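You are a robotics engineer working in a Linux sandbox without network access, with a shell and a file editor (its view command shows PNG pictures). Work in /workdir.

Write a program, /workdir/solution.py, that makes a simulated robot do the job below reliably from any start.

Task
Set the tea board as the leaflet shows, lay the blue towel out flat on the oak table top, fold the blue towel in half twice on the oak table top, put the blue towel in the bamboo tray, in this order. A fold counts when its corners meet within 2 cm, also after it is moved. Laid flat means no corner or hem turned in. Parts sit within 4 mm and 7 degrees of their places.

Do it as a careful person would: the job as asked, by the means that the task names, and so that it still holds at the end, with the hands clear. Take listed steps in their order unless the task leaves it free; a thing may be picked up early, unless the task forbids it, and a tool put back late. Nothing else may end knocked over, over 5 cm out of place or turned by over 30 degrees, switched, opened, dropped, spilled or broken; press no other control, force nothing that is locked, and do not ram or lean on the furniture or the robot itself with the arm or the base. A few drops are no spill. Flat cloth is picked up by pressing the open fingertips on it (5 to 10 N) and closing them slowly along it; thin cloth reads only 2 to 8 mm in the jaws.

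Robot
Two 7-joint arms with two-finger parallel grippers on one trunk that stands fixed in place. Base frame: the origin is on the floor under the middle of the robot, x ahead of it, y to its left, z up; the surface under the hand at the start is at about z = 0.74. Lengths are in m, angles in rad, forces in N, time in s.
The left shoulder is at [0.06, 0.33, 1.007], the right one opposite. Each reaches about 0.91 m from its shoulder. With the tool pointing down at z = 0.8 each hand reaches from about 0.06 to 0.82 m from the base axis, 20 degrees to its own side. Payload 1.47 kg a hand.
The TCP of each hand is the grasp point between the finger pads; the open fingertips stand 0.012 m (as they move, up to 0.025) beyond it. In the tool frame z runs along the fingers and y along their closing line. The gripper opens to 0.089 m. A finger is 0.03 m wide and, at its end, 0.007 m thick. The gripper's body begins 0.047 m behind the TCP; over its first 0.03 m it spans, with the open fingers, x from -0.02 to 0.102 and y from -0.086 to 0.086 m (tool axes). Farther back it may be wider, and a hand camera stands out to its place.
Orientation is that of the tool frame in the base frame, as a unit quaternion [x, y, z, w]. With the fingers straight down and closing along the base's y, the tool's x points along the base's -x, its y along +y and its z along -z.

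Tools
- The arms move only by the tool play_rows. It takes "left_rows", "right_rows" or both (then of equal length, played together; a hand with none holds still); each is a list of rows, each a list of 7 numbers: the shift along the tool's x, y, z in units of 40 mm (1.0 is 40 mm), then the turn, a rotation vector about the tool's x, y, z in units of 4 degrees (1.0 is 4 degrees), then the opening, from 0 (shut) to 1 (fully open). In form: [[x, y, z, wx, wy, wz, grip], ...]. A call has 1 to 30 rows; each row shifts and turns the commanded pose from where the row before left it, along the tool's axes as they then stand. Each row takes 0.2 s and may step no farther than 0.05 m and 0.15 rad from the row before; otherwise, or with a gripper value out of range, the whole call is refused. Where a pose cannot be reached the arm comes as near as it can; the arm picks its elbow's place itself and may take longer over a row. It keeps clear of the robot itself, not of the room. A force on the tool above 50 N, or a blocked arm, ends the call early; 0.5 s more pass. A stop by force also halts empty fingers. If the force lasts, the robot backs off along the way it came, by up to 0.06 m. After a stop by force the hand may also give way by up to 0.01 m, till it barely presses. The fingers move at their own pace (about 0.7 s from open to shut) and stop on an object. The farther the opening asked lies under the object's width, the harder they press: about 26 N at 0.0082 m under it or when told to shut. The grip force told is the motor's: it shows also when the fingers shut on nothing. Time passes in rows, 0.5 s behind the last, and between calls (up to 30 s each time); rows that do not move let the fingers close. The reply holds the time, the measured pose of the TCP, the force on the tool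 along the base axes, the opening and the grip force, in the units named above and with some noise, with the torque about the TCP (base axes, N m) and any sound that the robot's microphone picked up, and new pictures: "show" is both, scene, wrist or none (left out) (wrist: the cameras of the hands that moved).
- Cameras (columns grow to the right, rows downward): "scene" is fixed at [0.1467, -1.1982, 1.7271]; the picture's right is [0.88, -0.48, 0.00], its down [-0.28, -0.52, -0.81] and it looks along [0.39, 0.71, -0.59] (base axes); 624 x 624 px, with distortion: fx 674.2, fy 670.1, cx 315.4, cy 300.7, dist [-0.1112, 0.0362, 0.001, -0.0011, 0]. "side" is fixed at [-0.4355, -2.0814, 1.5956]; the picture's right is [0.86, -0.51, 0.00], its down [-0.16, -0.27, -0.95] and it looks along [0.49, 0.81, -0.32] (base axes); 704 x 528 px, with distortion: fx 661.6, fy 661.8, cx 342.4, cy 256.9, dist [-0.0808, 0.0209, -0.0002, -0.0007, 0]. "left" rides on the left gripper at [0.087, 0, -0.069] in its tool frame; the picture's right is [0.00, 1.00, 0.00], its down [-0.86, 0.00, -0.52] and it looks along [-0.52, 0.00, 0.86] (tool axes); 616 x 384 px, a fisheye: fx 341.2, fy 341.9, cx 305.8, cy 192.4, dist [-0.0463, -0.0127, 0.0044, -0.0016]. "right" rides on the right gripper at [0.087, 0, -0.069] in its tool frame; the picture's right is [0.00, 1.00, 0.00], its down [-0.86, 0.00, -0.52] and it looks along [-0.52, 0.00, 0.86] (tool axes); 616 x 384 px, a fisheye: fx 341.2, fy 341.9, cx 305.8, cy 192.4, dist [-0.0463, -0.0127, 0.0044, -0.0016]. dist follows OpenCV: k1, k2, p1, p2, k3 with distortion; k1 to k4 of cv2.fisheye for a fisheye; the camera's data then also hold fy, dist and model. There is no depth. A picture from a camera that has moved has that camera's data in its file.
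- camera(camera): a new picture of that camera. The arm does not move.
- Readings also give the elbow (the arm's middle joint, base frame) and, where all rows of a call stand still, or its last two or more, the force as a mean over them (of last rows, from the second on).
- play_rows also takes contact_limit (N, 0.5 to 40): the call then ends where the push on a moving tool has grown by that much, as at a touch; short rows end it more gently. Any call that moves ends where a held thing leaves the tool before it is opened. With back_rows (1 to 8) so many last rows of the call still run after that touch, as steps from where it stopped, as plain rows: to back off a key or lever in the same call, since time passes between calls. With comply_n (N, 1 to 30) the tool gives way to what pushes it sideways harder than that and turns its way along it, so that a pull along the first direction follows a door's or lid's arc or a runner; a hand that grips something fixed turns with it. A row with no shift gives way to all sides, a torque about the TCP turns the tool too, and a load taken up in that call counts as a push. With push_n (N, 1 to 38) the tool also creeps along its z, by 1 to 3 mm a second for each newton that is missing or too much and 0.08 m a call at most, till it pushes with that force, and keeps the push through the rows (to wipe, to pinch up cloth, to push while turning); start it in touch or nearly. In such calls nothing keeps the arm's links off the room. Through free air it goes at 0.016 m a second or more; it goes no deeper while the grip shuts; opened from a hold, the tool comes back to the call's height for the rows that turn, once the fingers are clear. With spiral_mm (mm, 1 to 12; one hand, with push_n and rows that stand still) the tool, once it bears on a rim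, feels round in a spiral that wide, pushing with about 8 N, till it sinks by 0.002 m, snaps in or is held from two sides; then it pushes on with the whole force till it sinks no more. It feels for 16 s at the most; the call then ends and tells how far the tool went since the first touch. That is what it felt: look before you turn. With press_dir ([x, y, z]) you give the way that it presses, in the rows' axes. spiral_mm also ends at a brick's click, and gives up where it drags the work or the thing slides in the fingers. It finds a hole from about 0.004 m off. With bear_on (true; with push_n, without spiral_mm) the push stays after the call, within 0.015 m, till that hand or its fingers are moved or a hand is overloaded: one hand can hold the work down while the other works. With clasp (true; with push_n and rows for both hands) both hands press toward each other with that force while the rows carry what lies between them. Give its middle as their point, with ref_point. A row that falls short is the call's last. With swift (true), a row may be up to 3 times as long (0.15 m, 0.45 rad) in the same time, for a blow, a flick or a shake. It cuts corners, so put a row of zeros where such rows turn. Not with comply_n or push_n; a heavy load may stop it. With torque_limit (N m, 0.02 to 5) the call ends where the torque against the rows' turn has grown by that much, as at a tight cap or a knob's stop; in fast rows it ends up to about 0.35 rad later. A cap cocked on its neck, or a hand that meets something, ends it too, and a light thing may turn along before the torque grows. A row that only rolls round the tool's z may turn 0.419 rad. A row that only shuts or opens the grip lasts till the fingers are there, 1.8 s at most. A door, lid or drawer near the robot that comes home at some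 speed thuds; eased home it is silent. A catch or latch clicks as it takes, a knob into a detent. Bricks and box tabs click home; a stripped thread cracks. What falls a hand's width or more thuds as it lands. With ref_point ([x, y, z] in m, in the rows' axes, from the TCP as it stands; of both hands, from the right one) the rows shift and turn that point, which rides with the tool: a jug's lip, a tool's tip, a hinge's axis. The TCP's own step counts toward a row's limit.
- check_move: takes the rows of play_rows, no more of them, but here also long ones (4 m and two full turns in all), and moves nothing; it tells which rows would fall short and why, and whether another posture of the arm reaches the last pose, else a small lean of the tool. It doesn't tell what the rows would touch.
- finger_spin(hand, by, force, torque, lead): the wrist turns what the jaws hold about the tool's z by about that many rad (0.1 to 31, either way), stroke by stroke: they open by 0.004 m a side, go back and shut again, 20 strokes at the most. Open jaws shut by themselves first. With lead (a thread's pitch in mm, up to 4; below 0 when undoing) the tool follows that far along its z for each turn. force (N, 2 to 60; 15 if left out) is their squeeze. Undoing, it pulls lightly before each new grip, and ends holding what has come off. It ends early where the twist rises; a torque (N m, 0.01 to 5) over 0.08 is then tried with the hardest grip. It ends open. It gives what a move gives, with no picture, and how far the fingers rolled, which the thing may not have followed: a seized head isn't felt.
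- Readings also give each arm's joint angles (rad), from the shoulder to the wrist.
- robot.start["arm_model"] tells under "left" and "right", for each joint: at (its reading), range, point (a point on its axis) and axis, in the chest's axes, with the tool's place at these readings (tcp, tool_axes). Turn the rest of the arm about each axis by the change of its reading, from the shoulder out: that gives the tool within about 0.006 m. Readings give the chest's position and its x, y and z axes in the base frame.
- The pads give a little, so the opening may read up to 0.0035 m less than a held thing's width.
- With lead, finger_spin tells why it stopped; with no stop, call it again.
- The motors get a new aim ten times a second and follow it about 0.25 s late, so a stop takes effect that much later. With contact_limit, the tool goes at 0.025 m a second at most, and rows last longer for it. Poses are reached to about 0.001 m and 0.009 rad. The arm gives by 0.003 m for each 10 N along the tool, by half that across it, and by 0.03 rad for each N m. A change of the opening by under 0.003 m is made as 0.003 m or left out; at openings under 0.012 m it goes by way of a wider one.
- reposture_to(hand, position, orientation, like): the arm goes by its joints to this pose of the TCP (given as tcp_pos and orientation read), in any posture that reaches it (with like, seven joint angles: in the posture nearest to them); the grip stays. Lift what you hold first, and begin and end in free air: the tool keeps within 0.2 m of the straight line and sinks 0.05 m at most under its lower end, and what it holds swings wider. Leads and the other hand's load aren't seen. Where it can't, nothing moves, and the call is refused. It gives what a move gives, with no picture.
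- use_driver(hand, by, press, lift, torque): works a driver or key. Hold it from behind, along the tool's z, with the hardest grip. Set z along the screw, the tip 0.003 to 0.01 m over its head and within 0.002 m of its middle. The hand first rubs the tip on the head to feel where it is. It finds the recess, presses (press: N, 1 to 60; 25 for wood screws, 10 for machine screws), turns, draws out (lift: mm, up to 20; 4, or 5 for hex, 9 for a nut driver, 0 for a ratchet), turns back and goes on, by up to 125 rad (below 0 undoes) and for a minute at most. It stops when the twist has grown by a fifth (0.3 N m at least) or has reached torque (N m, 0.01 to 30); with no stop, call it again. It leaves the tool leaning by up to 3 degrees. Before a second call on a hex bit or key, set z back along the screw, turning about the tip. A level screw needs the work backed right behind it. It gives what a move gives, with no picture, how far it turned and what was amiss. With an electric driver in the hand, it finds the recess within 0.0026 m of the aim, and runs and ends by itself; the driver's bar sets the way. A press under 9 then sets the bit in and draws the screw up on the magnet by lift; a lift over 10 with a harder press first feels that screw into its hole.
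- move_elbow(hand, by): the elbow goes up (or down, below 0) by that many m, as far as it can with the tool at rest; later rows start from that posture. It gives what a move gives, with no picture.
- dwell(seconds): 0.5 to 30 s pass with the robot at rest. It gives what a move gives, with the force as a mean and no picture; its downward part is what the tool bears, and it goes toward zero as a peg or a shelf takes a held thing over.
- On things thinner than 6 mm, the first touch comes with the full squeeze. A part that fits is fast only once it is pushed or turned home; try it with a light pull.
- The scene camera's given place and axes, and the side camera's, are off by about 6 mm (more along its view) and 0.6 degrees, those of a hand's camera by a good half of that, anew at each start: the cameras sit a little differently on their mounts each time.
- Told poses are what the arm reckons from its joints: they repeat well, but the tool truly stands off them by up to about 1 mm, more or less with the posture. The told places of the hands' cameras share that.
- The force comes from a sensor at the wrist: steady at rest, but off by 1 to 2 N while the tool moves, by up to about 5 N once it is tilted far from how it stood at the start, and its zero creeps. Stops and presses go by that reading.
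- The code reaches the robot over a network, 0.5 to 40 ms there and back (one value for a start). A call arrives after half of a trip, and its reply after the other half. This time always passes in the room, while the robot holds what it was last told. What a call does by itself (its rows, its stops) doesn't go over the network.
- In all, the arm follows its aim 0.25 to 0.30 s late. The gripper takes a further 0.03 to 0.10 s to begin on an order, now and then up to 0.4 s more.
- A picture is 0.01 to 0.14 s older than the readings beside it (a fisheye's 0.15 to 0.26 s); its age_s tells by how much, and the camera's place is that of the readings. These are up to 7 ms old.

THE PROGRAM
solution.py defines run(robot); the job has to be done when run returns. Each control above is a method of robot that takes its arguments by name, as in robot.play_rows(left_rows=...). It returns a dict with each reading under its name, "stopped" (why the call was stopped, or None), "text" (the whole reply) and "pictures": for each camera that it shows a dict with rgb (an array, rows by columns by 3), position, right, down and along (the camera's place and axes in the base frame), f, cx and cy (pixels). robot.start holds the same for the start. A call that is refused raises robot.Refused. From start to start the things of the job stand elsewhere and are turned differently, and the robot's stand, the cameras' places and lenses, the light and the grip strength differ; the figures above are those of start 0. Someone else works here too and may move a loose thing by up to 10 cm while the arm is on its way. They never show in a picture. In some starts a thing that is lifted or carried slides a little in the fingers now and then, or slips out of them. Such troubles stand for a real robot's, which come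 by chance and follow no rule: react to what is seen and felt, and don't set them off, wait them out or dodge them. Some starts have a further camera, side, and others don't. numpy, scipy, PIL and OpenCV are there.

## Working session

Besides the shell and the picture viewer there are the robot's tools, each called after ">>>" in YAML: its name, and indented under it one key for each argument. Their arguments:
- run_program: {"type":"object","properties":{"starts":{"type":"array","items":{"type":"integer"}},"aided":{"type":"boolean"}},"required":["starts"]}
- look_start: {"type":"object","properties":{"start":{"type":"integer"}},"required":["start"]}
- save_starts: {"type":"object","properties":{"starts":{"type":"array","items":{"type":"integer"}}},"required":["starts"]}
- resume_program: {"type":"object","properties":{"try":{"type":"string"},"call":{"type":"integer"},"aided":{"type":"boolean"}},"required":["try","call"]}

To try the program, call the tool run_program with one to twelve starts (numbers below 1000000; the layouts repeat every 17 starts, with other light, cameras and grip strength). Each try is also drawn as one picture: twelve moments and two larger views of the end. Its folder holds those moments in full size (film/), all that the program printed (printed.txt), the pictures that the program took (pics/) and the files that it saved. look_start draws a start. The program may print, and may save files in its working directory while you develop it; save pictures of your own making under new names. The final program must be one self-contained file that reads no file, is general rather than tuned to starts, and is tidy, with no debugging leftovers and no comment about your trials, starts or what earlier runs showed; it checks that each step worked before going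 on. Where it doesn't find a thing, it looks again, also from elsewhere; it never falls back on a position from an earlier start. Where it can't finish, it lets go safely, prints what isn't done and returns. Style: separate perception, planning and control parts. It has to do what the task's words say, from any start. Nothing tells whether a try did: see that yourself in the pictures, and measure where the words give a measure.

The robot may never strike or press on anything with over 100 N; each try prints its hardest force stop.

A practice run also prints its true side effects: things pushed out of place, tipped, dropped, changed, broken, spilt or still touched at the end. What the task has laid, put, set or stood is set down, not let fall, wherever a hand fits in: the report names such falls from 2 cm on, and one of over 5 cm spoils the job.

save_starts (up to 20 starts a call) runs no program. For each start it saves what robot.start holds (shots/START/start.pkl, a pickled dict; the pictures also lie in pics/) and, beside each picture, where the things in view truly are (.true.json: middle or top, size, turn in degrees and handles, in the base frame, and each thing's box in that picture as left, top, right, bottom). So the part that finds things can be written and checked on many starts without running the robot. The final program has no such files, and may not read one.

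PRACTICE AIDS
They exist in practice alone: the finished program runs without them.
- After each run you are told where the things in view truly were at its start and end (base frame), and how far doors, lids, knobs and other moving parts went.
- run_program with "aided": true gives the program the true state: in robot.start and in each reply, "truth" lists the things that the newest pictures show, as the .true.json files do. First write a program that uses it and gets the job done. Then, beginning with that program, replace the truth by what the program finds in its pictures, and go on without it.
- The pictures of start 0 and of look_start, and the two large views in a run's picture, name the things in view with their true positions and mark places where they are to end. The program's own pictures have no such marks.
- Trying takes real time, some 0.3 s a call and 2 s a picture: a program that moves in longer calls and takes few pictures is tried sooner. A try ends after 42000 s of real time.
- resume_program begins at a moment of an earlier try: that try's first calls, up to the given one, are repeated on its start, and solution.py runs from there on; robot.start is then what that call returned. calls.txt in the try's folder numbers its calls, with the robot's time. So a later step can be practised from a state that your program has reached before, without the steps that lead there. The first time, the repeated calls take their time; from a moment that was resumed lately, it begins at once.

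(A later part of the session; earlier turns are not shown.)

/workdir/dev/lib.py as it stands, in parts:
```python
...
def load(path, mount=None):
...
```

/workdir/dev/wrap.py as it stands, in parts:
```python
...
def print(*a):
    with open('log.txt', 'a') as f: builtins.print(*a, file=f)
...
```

```bash
cd /workdir; grep -E "^(19[0-9]|20[0-9]|21[0-9]) " runs/028_start426/trace.txt | grep -v camera | sed -E 's/ F\[[^]]*\]//g; s/ M\[[^]]*\]//g; s/t=[0-9.]+ real=[0-9]+//' | cut -c1-260; grep -A8 "FOLD1" runs/028_start426/log.txt | grep -E "TAKE|hang" | cut -c1-150; python3 - <<'E'
import pickle
d=pickle.load(open('/workdir/shots/0/start.pkl','rb'))
import json
print(json.dumps(d['arm_model']['left'])[:1500])
E
grep -c "out of reach" runs/028_start*/trace.txt; sed -n 110,160p parts/40_plan.py
```

```text
190  close_up/travel/raise_elbow  | l [0.3592, 0.5485, 1.0413] op0.0887 ff0 q -2.9 0.5 2.5 2.2 -0.3 1.4 -2.3
192  take/approach/travel  | l [0.53, 0.0262, 0.8282] op0.0720 ff0 q -2.2 -0.5 2.7 1.8 0.3 0.9 -2.8 | r [0.3602, -0.5497, 1.0406] op0.0887 ff0 q 0.3 -0.5 -0.7 2.2 -0.3 1.4 -2.3
194  g/pinch/touch_down  | l [0.5298, 0.0262, 0.7858] op0.0720 ff0 q -2.2 -0.6 2.7 1.9 0.3 0.8 -2.8
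195  g/pinch/touch_down  | l [0.5304, 0.0256, 0.7617] op0.0720 ff0 q -2.2 -0.6 2.7 1.9 0.4 0.7 -2.8
196  g/g/pinch  | l [0.5313, 0.0252, 0.76] op0.0728 ff2 q -2.2 -0.6 2.7 1.8 0.4 0.7 -2.8
197  g/pinch/jaws  | l [0.5323, 0.0248, 0.7669] op0.0076 ff5 q -2.2 -0.6 2.7 1.8 0.4 0.7 -2.8
199  g/shift_grip/jaws  | l [0.5303, 0.025, 0.7673] op0.0249 ff0 q -2.2 -0.6 2.7 1.9 0.4 0.7 -2.8
200  g/g/shift_grip  | l [0.5299, 0.0261, 0.8058] op0.0249 ff0 q -2.2 -0.5 2.7 1.9 0.3 0.8 -2.8
201  g/g/shift_grip  | l [0.4718, 0.026, 0.8083] op0.0496 ff0 q -2.1 -0.4 2.7 2.1 0.3 0.7 -2.7
202  g/g/shift_grip  | l [0.4715, 0.0259, 0.7681] op0.0496 ff0 q -2.1 -0.5 2.7 2.1 0.3 0.7 -2.7
203  g/shift_grip/jaws  | l [0.472, 0.0258, 0.7695] op0.0097 ff28 q -2.1 -0.5 2.7 2.1 0.3 0.7 -2.7
205  g/hang/carry  | l [0.4333, -0.0647, 0.9242] op0.0097 ff28 q -2.0 -0.4 2.7 1.6 0.3 1.3 -2.6
207  g/lay_down/carry  | l [0.4329, 0.1001, 0.8385] op0.0097 ff28 q -2.6 -0.1 3.0 2.3 0.5 0.8 -3.1 !! left hand out of reach, approached as far as the arm can: row 12 (row 12: joint 3, 7 at its end (1 is at the shoulder); short by 0.016 m and 0.07 rad)
208  lay_down/carry/raise_elbow  | l [0.4328, 0.0996, 0.8383] op0.0097 ff27 q -2.6 -0.1 3.0 2.3 0.5 0.8 -3.1
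209  lay_down/carry/_rejoin  | l [0.4324, 0.0981, 0.8397] op0.0097 ff28 q -2.5 -0.1 2.9 2.3 0.5 0.8 -3.1
210  g/lay_down/carry  | l [0.4321, 0.0999, 0.8383] op0.0097 ff28 q -2.6 -0.1 3.1 2.3 0.5 0.8 -3.1 !! left hand out of reach, approached as far as the arm can: row 1 (row 1: joint 3, 7 at its end (1 is at the shoulder); short by 0.015 m and 0.07 rad)
211  lay_down/carry/raise_elbow  | l [0.4324, 0.0997, 0.8382] op0.0097 ff28 q -2.6 -0.1 3.1 2.3 0.5 0.8 -3.1
212  lay_down/carry/_rejoin  | l [0.4325, 0.0973, 0.8407] op0.0097 ff28 q -2.5 -0.1 2.9 2.3 0.5 0.8 -3.1
213  g/lay_down/carry  | l [0.4325, 0.0998, 0.838] op0.0097 ff28 q -2.6 -0.1 3.1 2.3 0.5 0.8 -3.1 !! left hand out of reach, approached as far as the arm can: row 1 (row 1: joint 3, 7 at its end (1 is at the shoulder); short by 0.015 m and 0.07 rad)
215  put_down/set_down/carry  | l [0.4294, 0.0847, 0.791] op0.0097 ff28 q -2.1 -0.2 2.7 2.3 0.2 0.6 -2.7
216  put_down/let_go/jaws  | l [0.4292, 0.0847, 0.791] op0.0296 ff0 q -2.1 -0.2 2.7 2.3 0.2 0.6 -2.7
217  fold_again/put_down/let_go  | l [0.4295, 0.1201, 0.8606] op0.0296 ff0 q -2.1 -0.0 2.6 2.4 0.0 0.8 -2.6
218  look/view_of/travel  | l [0.3591, 0.4941, 1.0213] op0.0296 ff0 q -2.6 0.7 2.4 2.3 -0.5 1.4 -2.5 | r [0.3497, 0.034, 1.0858] op0.0887 ff0 q 0.3 -0.5 0.5 2.4 0.5 0.7 -0.4
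219  view_of/travel/raise_elbow  | l [0.3594, 0.4934, 1.0209] op0.0296 ff0 q -3.0 0.6 2.6 2.3 -0.3 1.3 -2.7
  TAKE True turn 0.00 merit 0.030 {'left': ([0.53, 0.026], 90, 0.0)}
  TAKE True turn 0.00 merit 0.030 {'left': ([0.526, 0.027], 91, 0.02)}
{"at": [0.69918, -0.15115, -0.21625, 2.13227, -0.03491, 1.15907, -2.64051], "range": [[-3.05433, 3.05433], [-2.02458, 2.05949], [-3.05433, 3.05433], [-0.05236, 3.15905], [-3.05433, 3.05433], [-1.65806, 3.10669], [-3.05433, 3.05433]], "point": [[0.06, 0.33, 0.0], [0.06, 0.33, 0.0], [0.0262, 0.3584, 0.2897], [0.0723, 0.3344, 0.2974], [0.3762, 0.1717, 0.2307], [0.3762, 0.1717, 0.2307], [0.4428, 0.1353, 0.1335]], "axis": [[0.0, 0.0, -1.0], [0.6436, 0.7654, 0.0], [0.1152, -0.0969, -0.9886], [0.4662, 0.8841, -0.0323], [-0.8038, 0.4386, 0.4018], [0.4789, 0.8779, -0.0003], [0.0018, -0.0006, 1.0]], "slides": [false, false, false, false, false, false, false], "tcp": [0.4425, 0.1354, -0.0163], "tool_axes": [[-1.0, -0.0016, 0.0018], [-0.0016, 1.0, 0.0006], [-0.0018, 0.0006, -1.0]]}
runs/028_start408/trace.txt:12
runs/028_start426/trace.txt:6
runs/028_start444/trace.txt:0
runs/028_start462/trace.txt:43
runs/028_start480/trace.txt:0
runs/028_start500/trace.txt:0
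runs/028_start519/trace.txt:0
runs/028_start538/trace.txt:0
runs/028_start556/trace.txt:0
runs/028_start574/trace.txt:0
runs/028_start593/trace.txt:0
runs/028_start611/trace.txt:0

    (take, _), (put, _) = max(pairs, key=merit)
    return take, put


def plan_carry(start, end, radius, clutter, surface):
    """A way for a part's foot that keeps low, over the table and round things rather than over them,
    but leaves room for the part to slide a little in the fingers."""
    def height(a, b):
        span = b[:2] - a[:2]
        share = np.clip((clutter[:, :2] - a[:2]) @ span / max(span @ span, 1e-9), 0, 1)
        near = np.linalg.norm(clutter[:, :2] - a[:2] - share[:, None] * span, axis=1) < radius
        return max(start[2], clutter[near, 2].max(initial=0.0)) + 0.022

    def cost(way):
        legs = list(zip(way, way[1:]))
        return sum(norm(b[:2] - a[:2]) * (0.001 + height(a, b) - start[2]) for a, b in legs) + 0.0005 * len(legs)

    inland = ndimage.binary_erosion(surface, np.ones((17, 17)))[::5, ::5]
    stops = MAP_GRID[::5, ::5][inland]
    detour = np.linalg.norm(stops - start[:2], axis=1) + np.linalg.norm(stops - end[:2], axis=1)
    stops = stops[detour < norm(end[:2] - start[:2]) + 0.2]
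    way = min([[start, end]] + [[start, at(stop, 0.0), end] for stop in stops], key=cost)
    heights = [height(a, b) for a, b in zip(way, way[1:])]
    heights[-1] = max(heights[-1], end[2])
    points = []
    for a, b, z in zip(way, way[1:], heights):
        points += [at(a, z), at(b, z)]
    return points


def keep_clear(poses, opening, clutter):
    """Raises the level legs of a way until the hand has room all along them."""
    for i, (a, b) in enumerate(zip(poses, poses[1:])):
        if norm((b.p - a.p)[:2]) < 0.01:
            continue
        for _ in range(8):
            if all(hand_room(a.toward(b, t), opening, clutter) > 0.004 for t in np.linspace(0, 1, 16)):
                break
            a, b = a.shifted(0.01 * UP), b.shifted(0.01 * UP)
        poses[i], poses[i + 1] = a, b
    return poses
```

```bash
cd /workdir; python3 - <<'E'
import re,glob
for r in sorted(glob.glob('runs/028_start*')):
    out=[]
    for l in open(r+'/trace.txt'):
        if 'pinch/jaws' in l or 'view_of/travel ' in l:
            for h,q in re.findall(r'\| (\w) .*? q ((?:-?\d\.\d ?){7})',l):
                q=[float(x) for x in q.split()]
                m=max(abs(q[0]),abs(q[2]),abs(q[4]))
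                if m>2.2: out.append(('P' if 'pinch' in l else 'v')+h+l.split()[0])
    print(r[-3:],' '.join(out))
E
grep "out of reach" runs/028_start408/trace.txt | sed -E 's/ F\[[^]]*\]//g; s/ M\[[^]]*\]//g; s/t=[0-9.]+ real=[0-9]+//' | cut -c1-330 | head -4; grep -n "wound_up\|unwind" parts/*.py; grep -h "reposture\|unwind" runs/028_start*/trace.txt | wc -l
```

```text
408 vr187 vr195 vr203 vr212 Pr222 vr260 vr273 vl290
426 Pl197 vl218 Pl226 vl231 Pl241 vl247 vl250 Pl259 vl265 Pl275 vl281 Pl291 vl297 Pl307 vl313 Pl323 vl329 Pl339 vl345 vl354 vl362 Pl372 vl383 Pl397
444 
462 Pr454 vr460 vr463 Pr472
480 
500 vl326 vl342
519 vr247 Pr256 vr262 Pr272 vr275
538 Pr155 vr161 vr306 Pr316 vr323 Pr332 vr338 Pr347 vr353 vr361 vr369 Pr379 vr385 Pr395 vr401 vr409 vr417 vr424 vr431 Pr440
556 vr278 vr291 Pr300 vr306 Pr315 vr321 Pr330 vr336 vr343 vr351 Pr360
574 vl201 vl215 vl222 Pl232 vl238 vl241 Pl250 vl256 Pl266 vl272 Pl280 vl284 Pl294 vl300 Pl310 vl317 Pl327 vl333 vl336 vl349 Pl359 vl365 Pl375
593 vl397
611 vl334 Pl344 vl350 Pl360
294  take/approach/travel  | l [0.5874, -0.1379, 0.8919] op0.0479 ff0 q -2.3 -1.2 2.7 0.4 0.4 1.6 -1.1 | r [0.3377, -0.1781, 0.8876] op0.0476 ff0 q -0.3 -0.6 0.8 2.7 0.5 0.9 1.3 !! left hand out of reach, approached as far as the arm can: row 16 (row 16: the arm is stretched; short by 0.021 m and 0.017 rad)
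297  take/approach/travel  | l [0.587, -0.1369, 0.8911] op0.0479 ff0 q -2.3 -1.2 2.6 0.4 0.5 1.6 -1.1 | r [0.3367, -0.1786, 0.8882] op0.0476 ff0 q -0.3 -0.6 0.8 2.7 0.5 1.0 1.3 !! left hand out of reach, approached as far as the arm can: row 1 (row 1: the arm is stretched; short by 0.022 m and 0.017 rad)
300  take/approach/travel  | l [0.5875, -0.1372, 0.8916] op0.0479 ff0 q -2.3 -1.2 2.6 0.4 0.5 1.6 -1.1 | r [0.3369, -0.1786, 0.8878] op0.0476 ff0 q -0.3 -0.6 0.8 2.7 0.5 1.0 1.3 !! left hand out of reach, approached as far as the arm can: row 1 (row 1: the arm is stretched; short by 0.021 m and 0.017 rad)
301  approach/travel/unwind  | l [0.5874, -0.1356, 0.8977] op0.0479 ff0 q -2.3 -1.2 2.6 0.3 0.5 1.6 -1.1 !! left hand out of reach, approached as far as the arm can: row 1 (row 1: the arm is stretched; short by 0.031 m and 0.0 rad)
parts/50_control.py:88:    def wound_up(self, hand):
parts/60_station.py:39:                self.unwind(hand)
parts/60_station.py:42:    def unwind(self, hand):
120
```

```bash
cd /workdir; cat parts/70_tea.py
```

```text
# ---------------------------------------------------------------- the job: the tea set

class TeaSet:
    """As the leaflet shows: the teapot in the big ring, with its spout to the left when seen
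    from it toward the cups; then the infuser in it, the lid on that, and a cup in each small ring."""

    HAND = "right"
    LOOKOUTS = ((0.41, 0.02), (0.41, -0.36), (0.3, -0.2), (0.33, 0.1), (0.48, -0.52), (0.55, -0.15))
    FOOT_OVER_BOARD = {POT: 0.0, INFUSER: 0.028, LID: 0.059, CUP: 0.0}
    SEATED = 0.0025         # a part that stops higher than this over its seat has landed on an edge
    TRIES = 6

    def __init__(self, station):
        self.station, self.arms = station, station.arms
        self.board = None
        self.loose, self.placed = [], []
        self.towel = np.zeros((0, 3))

    def run(self):
        for hand in SHOULDER:
            self.arms.reposture(hand, self.station.home(hand))
        self.survey(self.calibrate())
        for kind in (POT, INFUSER, LID):
            self.set_part(kind, POT_SEAT)
        for seat in sorted(CUP_SEATS, key=lambda seat: -self.board.point(seat)[0]):
            self.set_part(CUP, seat)

    # -- finding things

    def lookout(self, index):
        place = at(self.LOOKOUTS[index], self.station.z)
        pose = looking_at(place, 0.43, allowed_yaw(self.HAND, place, 0.0), 0.42)
        return self.station.look_from(self.HAND, pose, MAX_OPENING)

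    def find_board(self):
        views = []
        for index in range(len(self.LOOKOUTS)):
            views.append(self.lookout(index))
            found = [find_board(view, self.station.z, MAP_LOW, MAP_HIGH) for view in views[-2:] if index > 0]
            if any(found):
                self.board = max(filter(None, found), key=lambda board: board.quality)
                return views
        raise Unfinished("the tea board was not found")

    def calibrate(self):
        """Looks at the board from all round, to learn how the camera sits on the hand.
        Returns the views from the lookouts."""
        for _ in range(3):
            far = self.find_board()
            middle = self.board.point((0, 0))
            stands = ((allowed_yaw(self.HAND, middle, 0.0), 0.27, 0.0), (-1.57, 0.24, 0.3), (-3.14, 0.3, 0.6), (-4.6, 0.24, 0.1))
            near = [self.station.look_from(self.HAND, looking_at(middle, distance, yaw, tilt), ceiling=0.12)
                    for yaw, distance, tilt in stands]
            mount, board = calibrate(near + far[-2:], self.board)
            if all(fit_board([view], board).quality > 0.55 for view in near):
                self.station.mounts[self.HAND], self.board = mount, board
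                for view in far:
                    view.remount(mount)
                return far
        raise Unfinished("the tea board could not be measured")

    def survey(self, views=()):
        """Finds the loose parts afresh, from more places as long as some are missing."""
        views, self.loose = list(views), []
        for index in range(len(self.LOOKOUTS)):
            if index >= len(views):
                views.append(self.lookout(index))
                self.follow_board(views[index])
            self.station.table.add(views[index], self.station.z)
            self.station.table.add_under(board_points(self.board))
            self.note_parts(views[index])
            if index > 0 and not any(self.missing(kind) for kind in self.FOOT_OVER_BOARD):
                break
        self.towel = towel_points(views, self.station.z)
        self.station.table.add_under(np.vstack([self.towel] + [body_points(thing) for thing in self.loose]))
        for pot in (thing for thing in self.loose if thing.kind is POT):
            pot.spout, _ = find_spout(views, pot.foot)

    def missing(self, kind, among=None):
        among = self.loose + self.placed if among is None else among
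        return (4 if kind is CUP else 1) - sum(thing.kind is kind for thing in among)

    def note_parts(self, view):
        """Adds what the view shows to the loose parts; of two at one place, the clearer is kept."""
        surface = ndimage.binary_dilation(self.station.table.surface(), np.ones((9, 9)))
        things = list(self.loose)
        for kind in (kind for kind in self.FOOT_OVER_BOARD if self.missing(kind, self.placed)):
            for thing in find_parts(view, kind, self.station.z, MAP_LOW, MAP_HIGH, 6):
                if self.over_board(thing.foot):
                    top = view.slide_to(thing.foot + kind.height * UP, self.station.z + BOARD_TOP + kind.height)
                    thing = fit_part(view, kind, top - kind.height * UP)
                if surface[map_cells(thing.foot)]:
                    thing.quality += 0.3 * (kind is POT) - 0.3 * norm(thing.foot[:2] - view.place[:2])
                    things.append(thing)
        self.loose = []
        for thing in sorted(things, key=lambda thing: -thing.quality):
            apart = all(norm((thing.foot - other.foot)[:2]) > 0.6 * (thing.kind.radius + other.kind.radius)
                        for other in self.loose + self.placed)
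            if apart and self.missing(thing.kind):
                self.loose.append(thing)

    def over_board(self, place):
        return bool(np.all(abs(turned(place[:2] - self.board.middle[:2], -self.board.yaw)) < BOARD_SIZE / 2))

    def free_rings(self, but=None):
        """The rings that nothing hides, leaving out the one at the place but."""
        hidden = [thing.foot for thing in self.placed] + ([] if but is None else [but])
        return [ring for ring in RINGS if all(norm((self.board.point(ring[0]) - h)[:2]) > 0.02 for h in hidden)]

    def follow_board(self, view, but=None):
        """Measures the board anew, and tells if it has been moved; what stands on it has gone along."""
        rings = self.free_rings(but)
        here = fit_board([view], self.board, rings)
        found = here if here.quality > 0.45 else find_board(view, self.station.z, MAP_LOW, MAP_HIGH, rings)
        if found is None or (found is not here and found.quality < here.quality + 0.2):
            return False
        found.yaw = self.board.yaw + wrap(found.yaw - self.board.yaw, math.pi)
        shift = max(norm(found.point(seat) - self.board.point(seat)) for seat, _, _ in RINGS)
        print("   board", round(shift * 1000, 1), round(found.quality, 2))
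        if norm(view.place - found.middle) > 0.3 and shift < 0.012:
            return False
        for thing in self.placed:
            local = turned(thing.foot[:2] - self.board.middle[:2], -self.board.yaw)
            thing.foot = at(found.point(local), thing.foot[2])
            thing.spout += found.yaw - self.board.yaw
        self.board = found
        return shift > 0.005

    def clutter(self, but=None):
        things = [body_points(thing) for thing in self.loose + self.placed if thing is not but]
        return np.vstack(things + [board_points(self.board), self.towel, self.station.table.backdrop(self.station.z)])

    def seat_of(self, kind, local):
        if kind in (INFUSER, LID):
            return at(self.placed[-1].foot, self.board.point(local)[2] + self.FOOT_OVER_BOARD[kind])
        return self.board.point(local)

    def hover(self, thing, yaw):
        back = 0.04 * heading(yaw) if thing.kind is POT else np.zeros(2)
        pose = Pose(thing.foot + at(-back, thing.kind.height + 0.06), yaw)
        return self.station.look_from(self.HAND, pose, approach_opening(thing.kind), ceiling=0.15)

    def refind(self, thing, view, least=0.45):
        """Measures a part anew, if it is still near where it was."""
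        found = fit_part(view, thing.kind, thing.foot)
        if found.quality < least:
            near = find_parts(view, thing.kind, thing.foot[2], thing.foot[:2] - 0.12, thing.foot[:2] + 0.12)
            others = [other for other in self.loose + self.placed if other is not thing and other.kind is thing.kind]
            near = [t for t in near if all(norm((t.foot - other.foot)[:2]) > 0.025 for other in others)]
            found = min(near, key=lambda t: norm(t.foot - thing.foot), default=None)
        thing.quality = found.quality if found else 0.0
        if found:
            thing.foot = found.foot
        return found is not None

    def measure_pot(self, pot):
        """Tells the spout from the handle, from the side."""
        for _ in range(3):
            low, high = yaw_range(self.HAND, pot.foot)
            yaws = [yaw for yaw in wrap(pot.spout) + math.pi * np.arange(-2.5, 2) if low <= yaw <= high]
            yaw = min(yaws, key=lambda yaw: abs(yaw - self.arms.pose(self.HAND).yaw))
            view = self.station.look_from(self.HAND, looking_at(pot.foot + 0.04 * UP, 0.22, yaw, -0.15), ceiling=0.15)
            if not self.refind(pot, view):
                return False
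            pot.spout, margin = find_spout([view], pot.foot)
            if margin > 0.08 and abs(wrap(pot.spout - yaw - math.pi / 2, math.pi)) < 0.7:
                return True
        return False

    # -- moving them

    def set_part(self, kind, local):
        for _ in range(self.TRIES):
            things = [thing for thing in self.loose if thing.kind is kind]
            if things:
                thing = min(things, key=lambda thing: norm(thing.foot - self.board.point(local)))
                if self.take_and_set(thing, local):
                    self.loose.remove(thing)
                    self.placed.append(thing)
                    return
                if thing.quality > 0:
                    continue
            self.survey()
        raise Unfinished(f"the {kind.name} is not in its place")

    def take_and_set(self, thing, local):
        """One try. If it fails, thing.quality tells whether the thing's place is still known."""
        kind = thing.kind
        if kind is POT and not self.measure_pot(thing):
            return False
        take, put = plan_grip(self.HAND, thing, self.seat_of(kind, local), self.board.yaw + math.pi / 2,
                              self.clutter(but=thing), self.arms.pose(self.HAND).yaw)
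        before = thing.foot
        if not self.refind(thing, self.hover(thing, take)) or norm(thing.foot - before) > 0.012:
            return False
        if not self.grip(thing, take):
            return False
        origin, gap = thing.foot, self.deliver(thing, local, put)
        if gap is None and self.holds(kind) and self.carry(thing, origin, take):
            self.lower(holding(kind, origin, take))
        self.let_go(kind)
        thing.quality = 0.0
        return gap is not None and self.is_seated(thing, local, sure=gap < self.SEATED)

    def grip(self, thing, yaw):
        kind = thing.kind
        pose = holding(kind, thing.foot, yaw)
        over = pose.shifted(UP * (kind.height - kind.grip_height + 0.004))
        if self.arms.go(self.HAND, over.at_height(self.arms.pose(self.HAND).p[2]), over, rest=1, speed=0.15):
            self.arms.go(self.HAND, pose, speed=0.025, contact_limit=7)
        if norm(self.arms.pose(self.HAND).p - pose.p) < 0.004:
            self.arms.jaws({self.HAND: max(0.0, kind.grip_width - 0.012)})
            if self.holds(kind):
                return True
        self.let_go(kind)
        return False

    def holds(self, kind):
        return abs(self.arms.opening(self.HAND) - kind.grip_width + 0.001) < 0.005

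    def deliver(self, thing, local, yaw):
        """Carries a held part to its seat, also if that has moved, and lowers it there.
        Returns how far above the seat it stopped, or None."""
        kind, start = thing.kind, self.arms.pose(self.HAND)
        spout_offset, in_hand = thing.spout - start.yaw, start.p[2] - thing.foot[2]
        for _ in range(3):
            if kind is POT:
                yaw += wrap(self.board.yaw + math.pi / 2 - spout_offset - yaw)
            if not self.carry(thing, self.seat_of(kind, local), yaw):
                return None
            if self.follow_board(self.station.view(self.HAND), but=thing.foot):
                continue
            thing.foot, thing.spout = self.seat_of(kind, local), yaw + spout_offset
            fingers_on_pot = 0.008 if kind is INFUSER else 0.0
            gap = self.feel_into_seat(Pose(thing.foot + (in_hand + fingers_on_pot) * UP, yaw))
            return gap if self.holds(kind) else None
        return None

    def carry(self, thing, seat, yaw):
        """Brings a held part to just over a seat; False if it did not get there."""
        kind, start = thing.kind, self.arms.pose(self.HAND)
        clutter, in_hand = self.clutter(but=thing), holding(kind, np.zeros(3), yaw).p
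        radius = 0.08 if kind is POT else max(kind.radius, kind.grip_width / 2 + 0.013) + 0.007
        end = seat + (0.052 if kind is INFUSER else 0.024) * UP
        way = plan_carry(start.p - in_hand, end, radius, clutter, self.station.table.surface())
        lengths = np.cumsum([1e-6] + [norm((b - a)[:2]) + 1e-6 for a, b in zip(way, way[1:])])
        poses = [holding(kind, foot, start.yaw + share * (yaw - start.yaw))
                 for foot, share in zip(way, (lengths - lengths[0]) / (lengths[-1] - lengths[0]))]
        poses = keep_clear(poses, kind.grip_width, clutter) + [holding(kind, end, yaw)]
        arrived = self.arms.go(self.HAND, *poses, speed=0.16, rest=2)
        thing.foot = self.arms.pose(self.HAND).p - in_hand
        return arrived and self.holds(kind)

    def lower(self, goal, over=0.0):
        """Lowers the hand until its load touches; returns how far above the goal that was."""
        here = self.arms.pose(self.HAND)
        over = goal.at_height(max(here.p[2], goal.p[2] + over))
        self.arms.go(self.HAND, here.at_height(over.p[2]), over, rest=1, speed=0.05)
        self.arms.go(self.HAND, goal.shifted(-0.005 * UP), speed=0.015, contact_limit=3)
        print("   lower: ended", np.round((self.arms.pose(self.HAND).p - goal.p) * 1000, 1))
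        return self.arms.pose(self.HAND).p[2] - goal.p[2]

    def feel_into_seat(self, goal):
        """Lowers a part; if it lands on an edge, tries a little to each side."""
        tries = [(self.lower(goal), goal)]
        for side in spokes(4):
            if tries[-1][0] < self.SEATED:
                break
            beside = goal.shifted(at(0.0016 * side, 0.0))
            tries.append((self.lower(beside, tries[-1][0] + 0.002), beside))
        gap, best = min(tries, key=lambda tried: tried[0])
        return gap if best is tries[-1][1] else self.lower(best, tries[-1][0] + 0.002)

    def let_go(self, kind):
        self.arms.jaws({self.HAND: approach_opening(kind)})
        here = self.arms.pose(self.HAND)
        self.arms.go(self.HAND, here.shifted(UP * (kind.height - kind.grip_height + 0.01)), speed=0.1)

    def is_seated(self, thing, local, sure):
        """Looks at a part that was set down; unless it was felt to sit, the picture has to be clear."""
        view = self.hover(thing, self.arms.pose(self.HAND).yaw)
        self.follow_board(view, but=thing.foot)
        seat = self.seat_of(thing.kind, local)
        if not self.refind(thing, view, 0.25 if sure else 0.45):
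            return False
        print("   seated:", thing.kind.name, np.round((thing.foot - seat) * 1000, 1), round(thing.quality, 2))
        miss = norm((thing.foot - seat)[:2])
        return miss < 0.004 if sure else miss < 0.002 and thing.quality > 0.8
```

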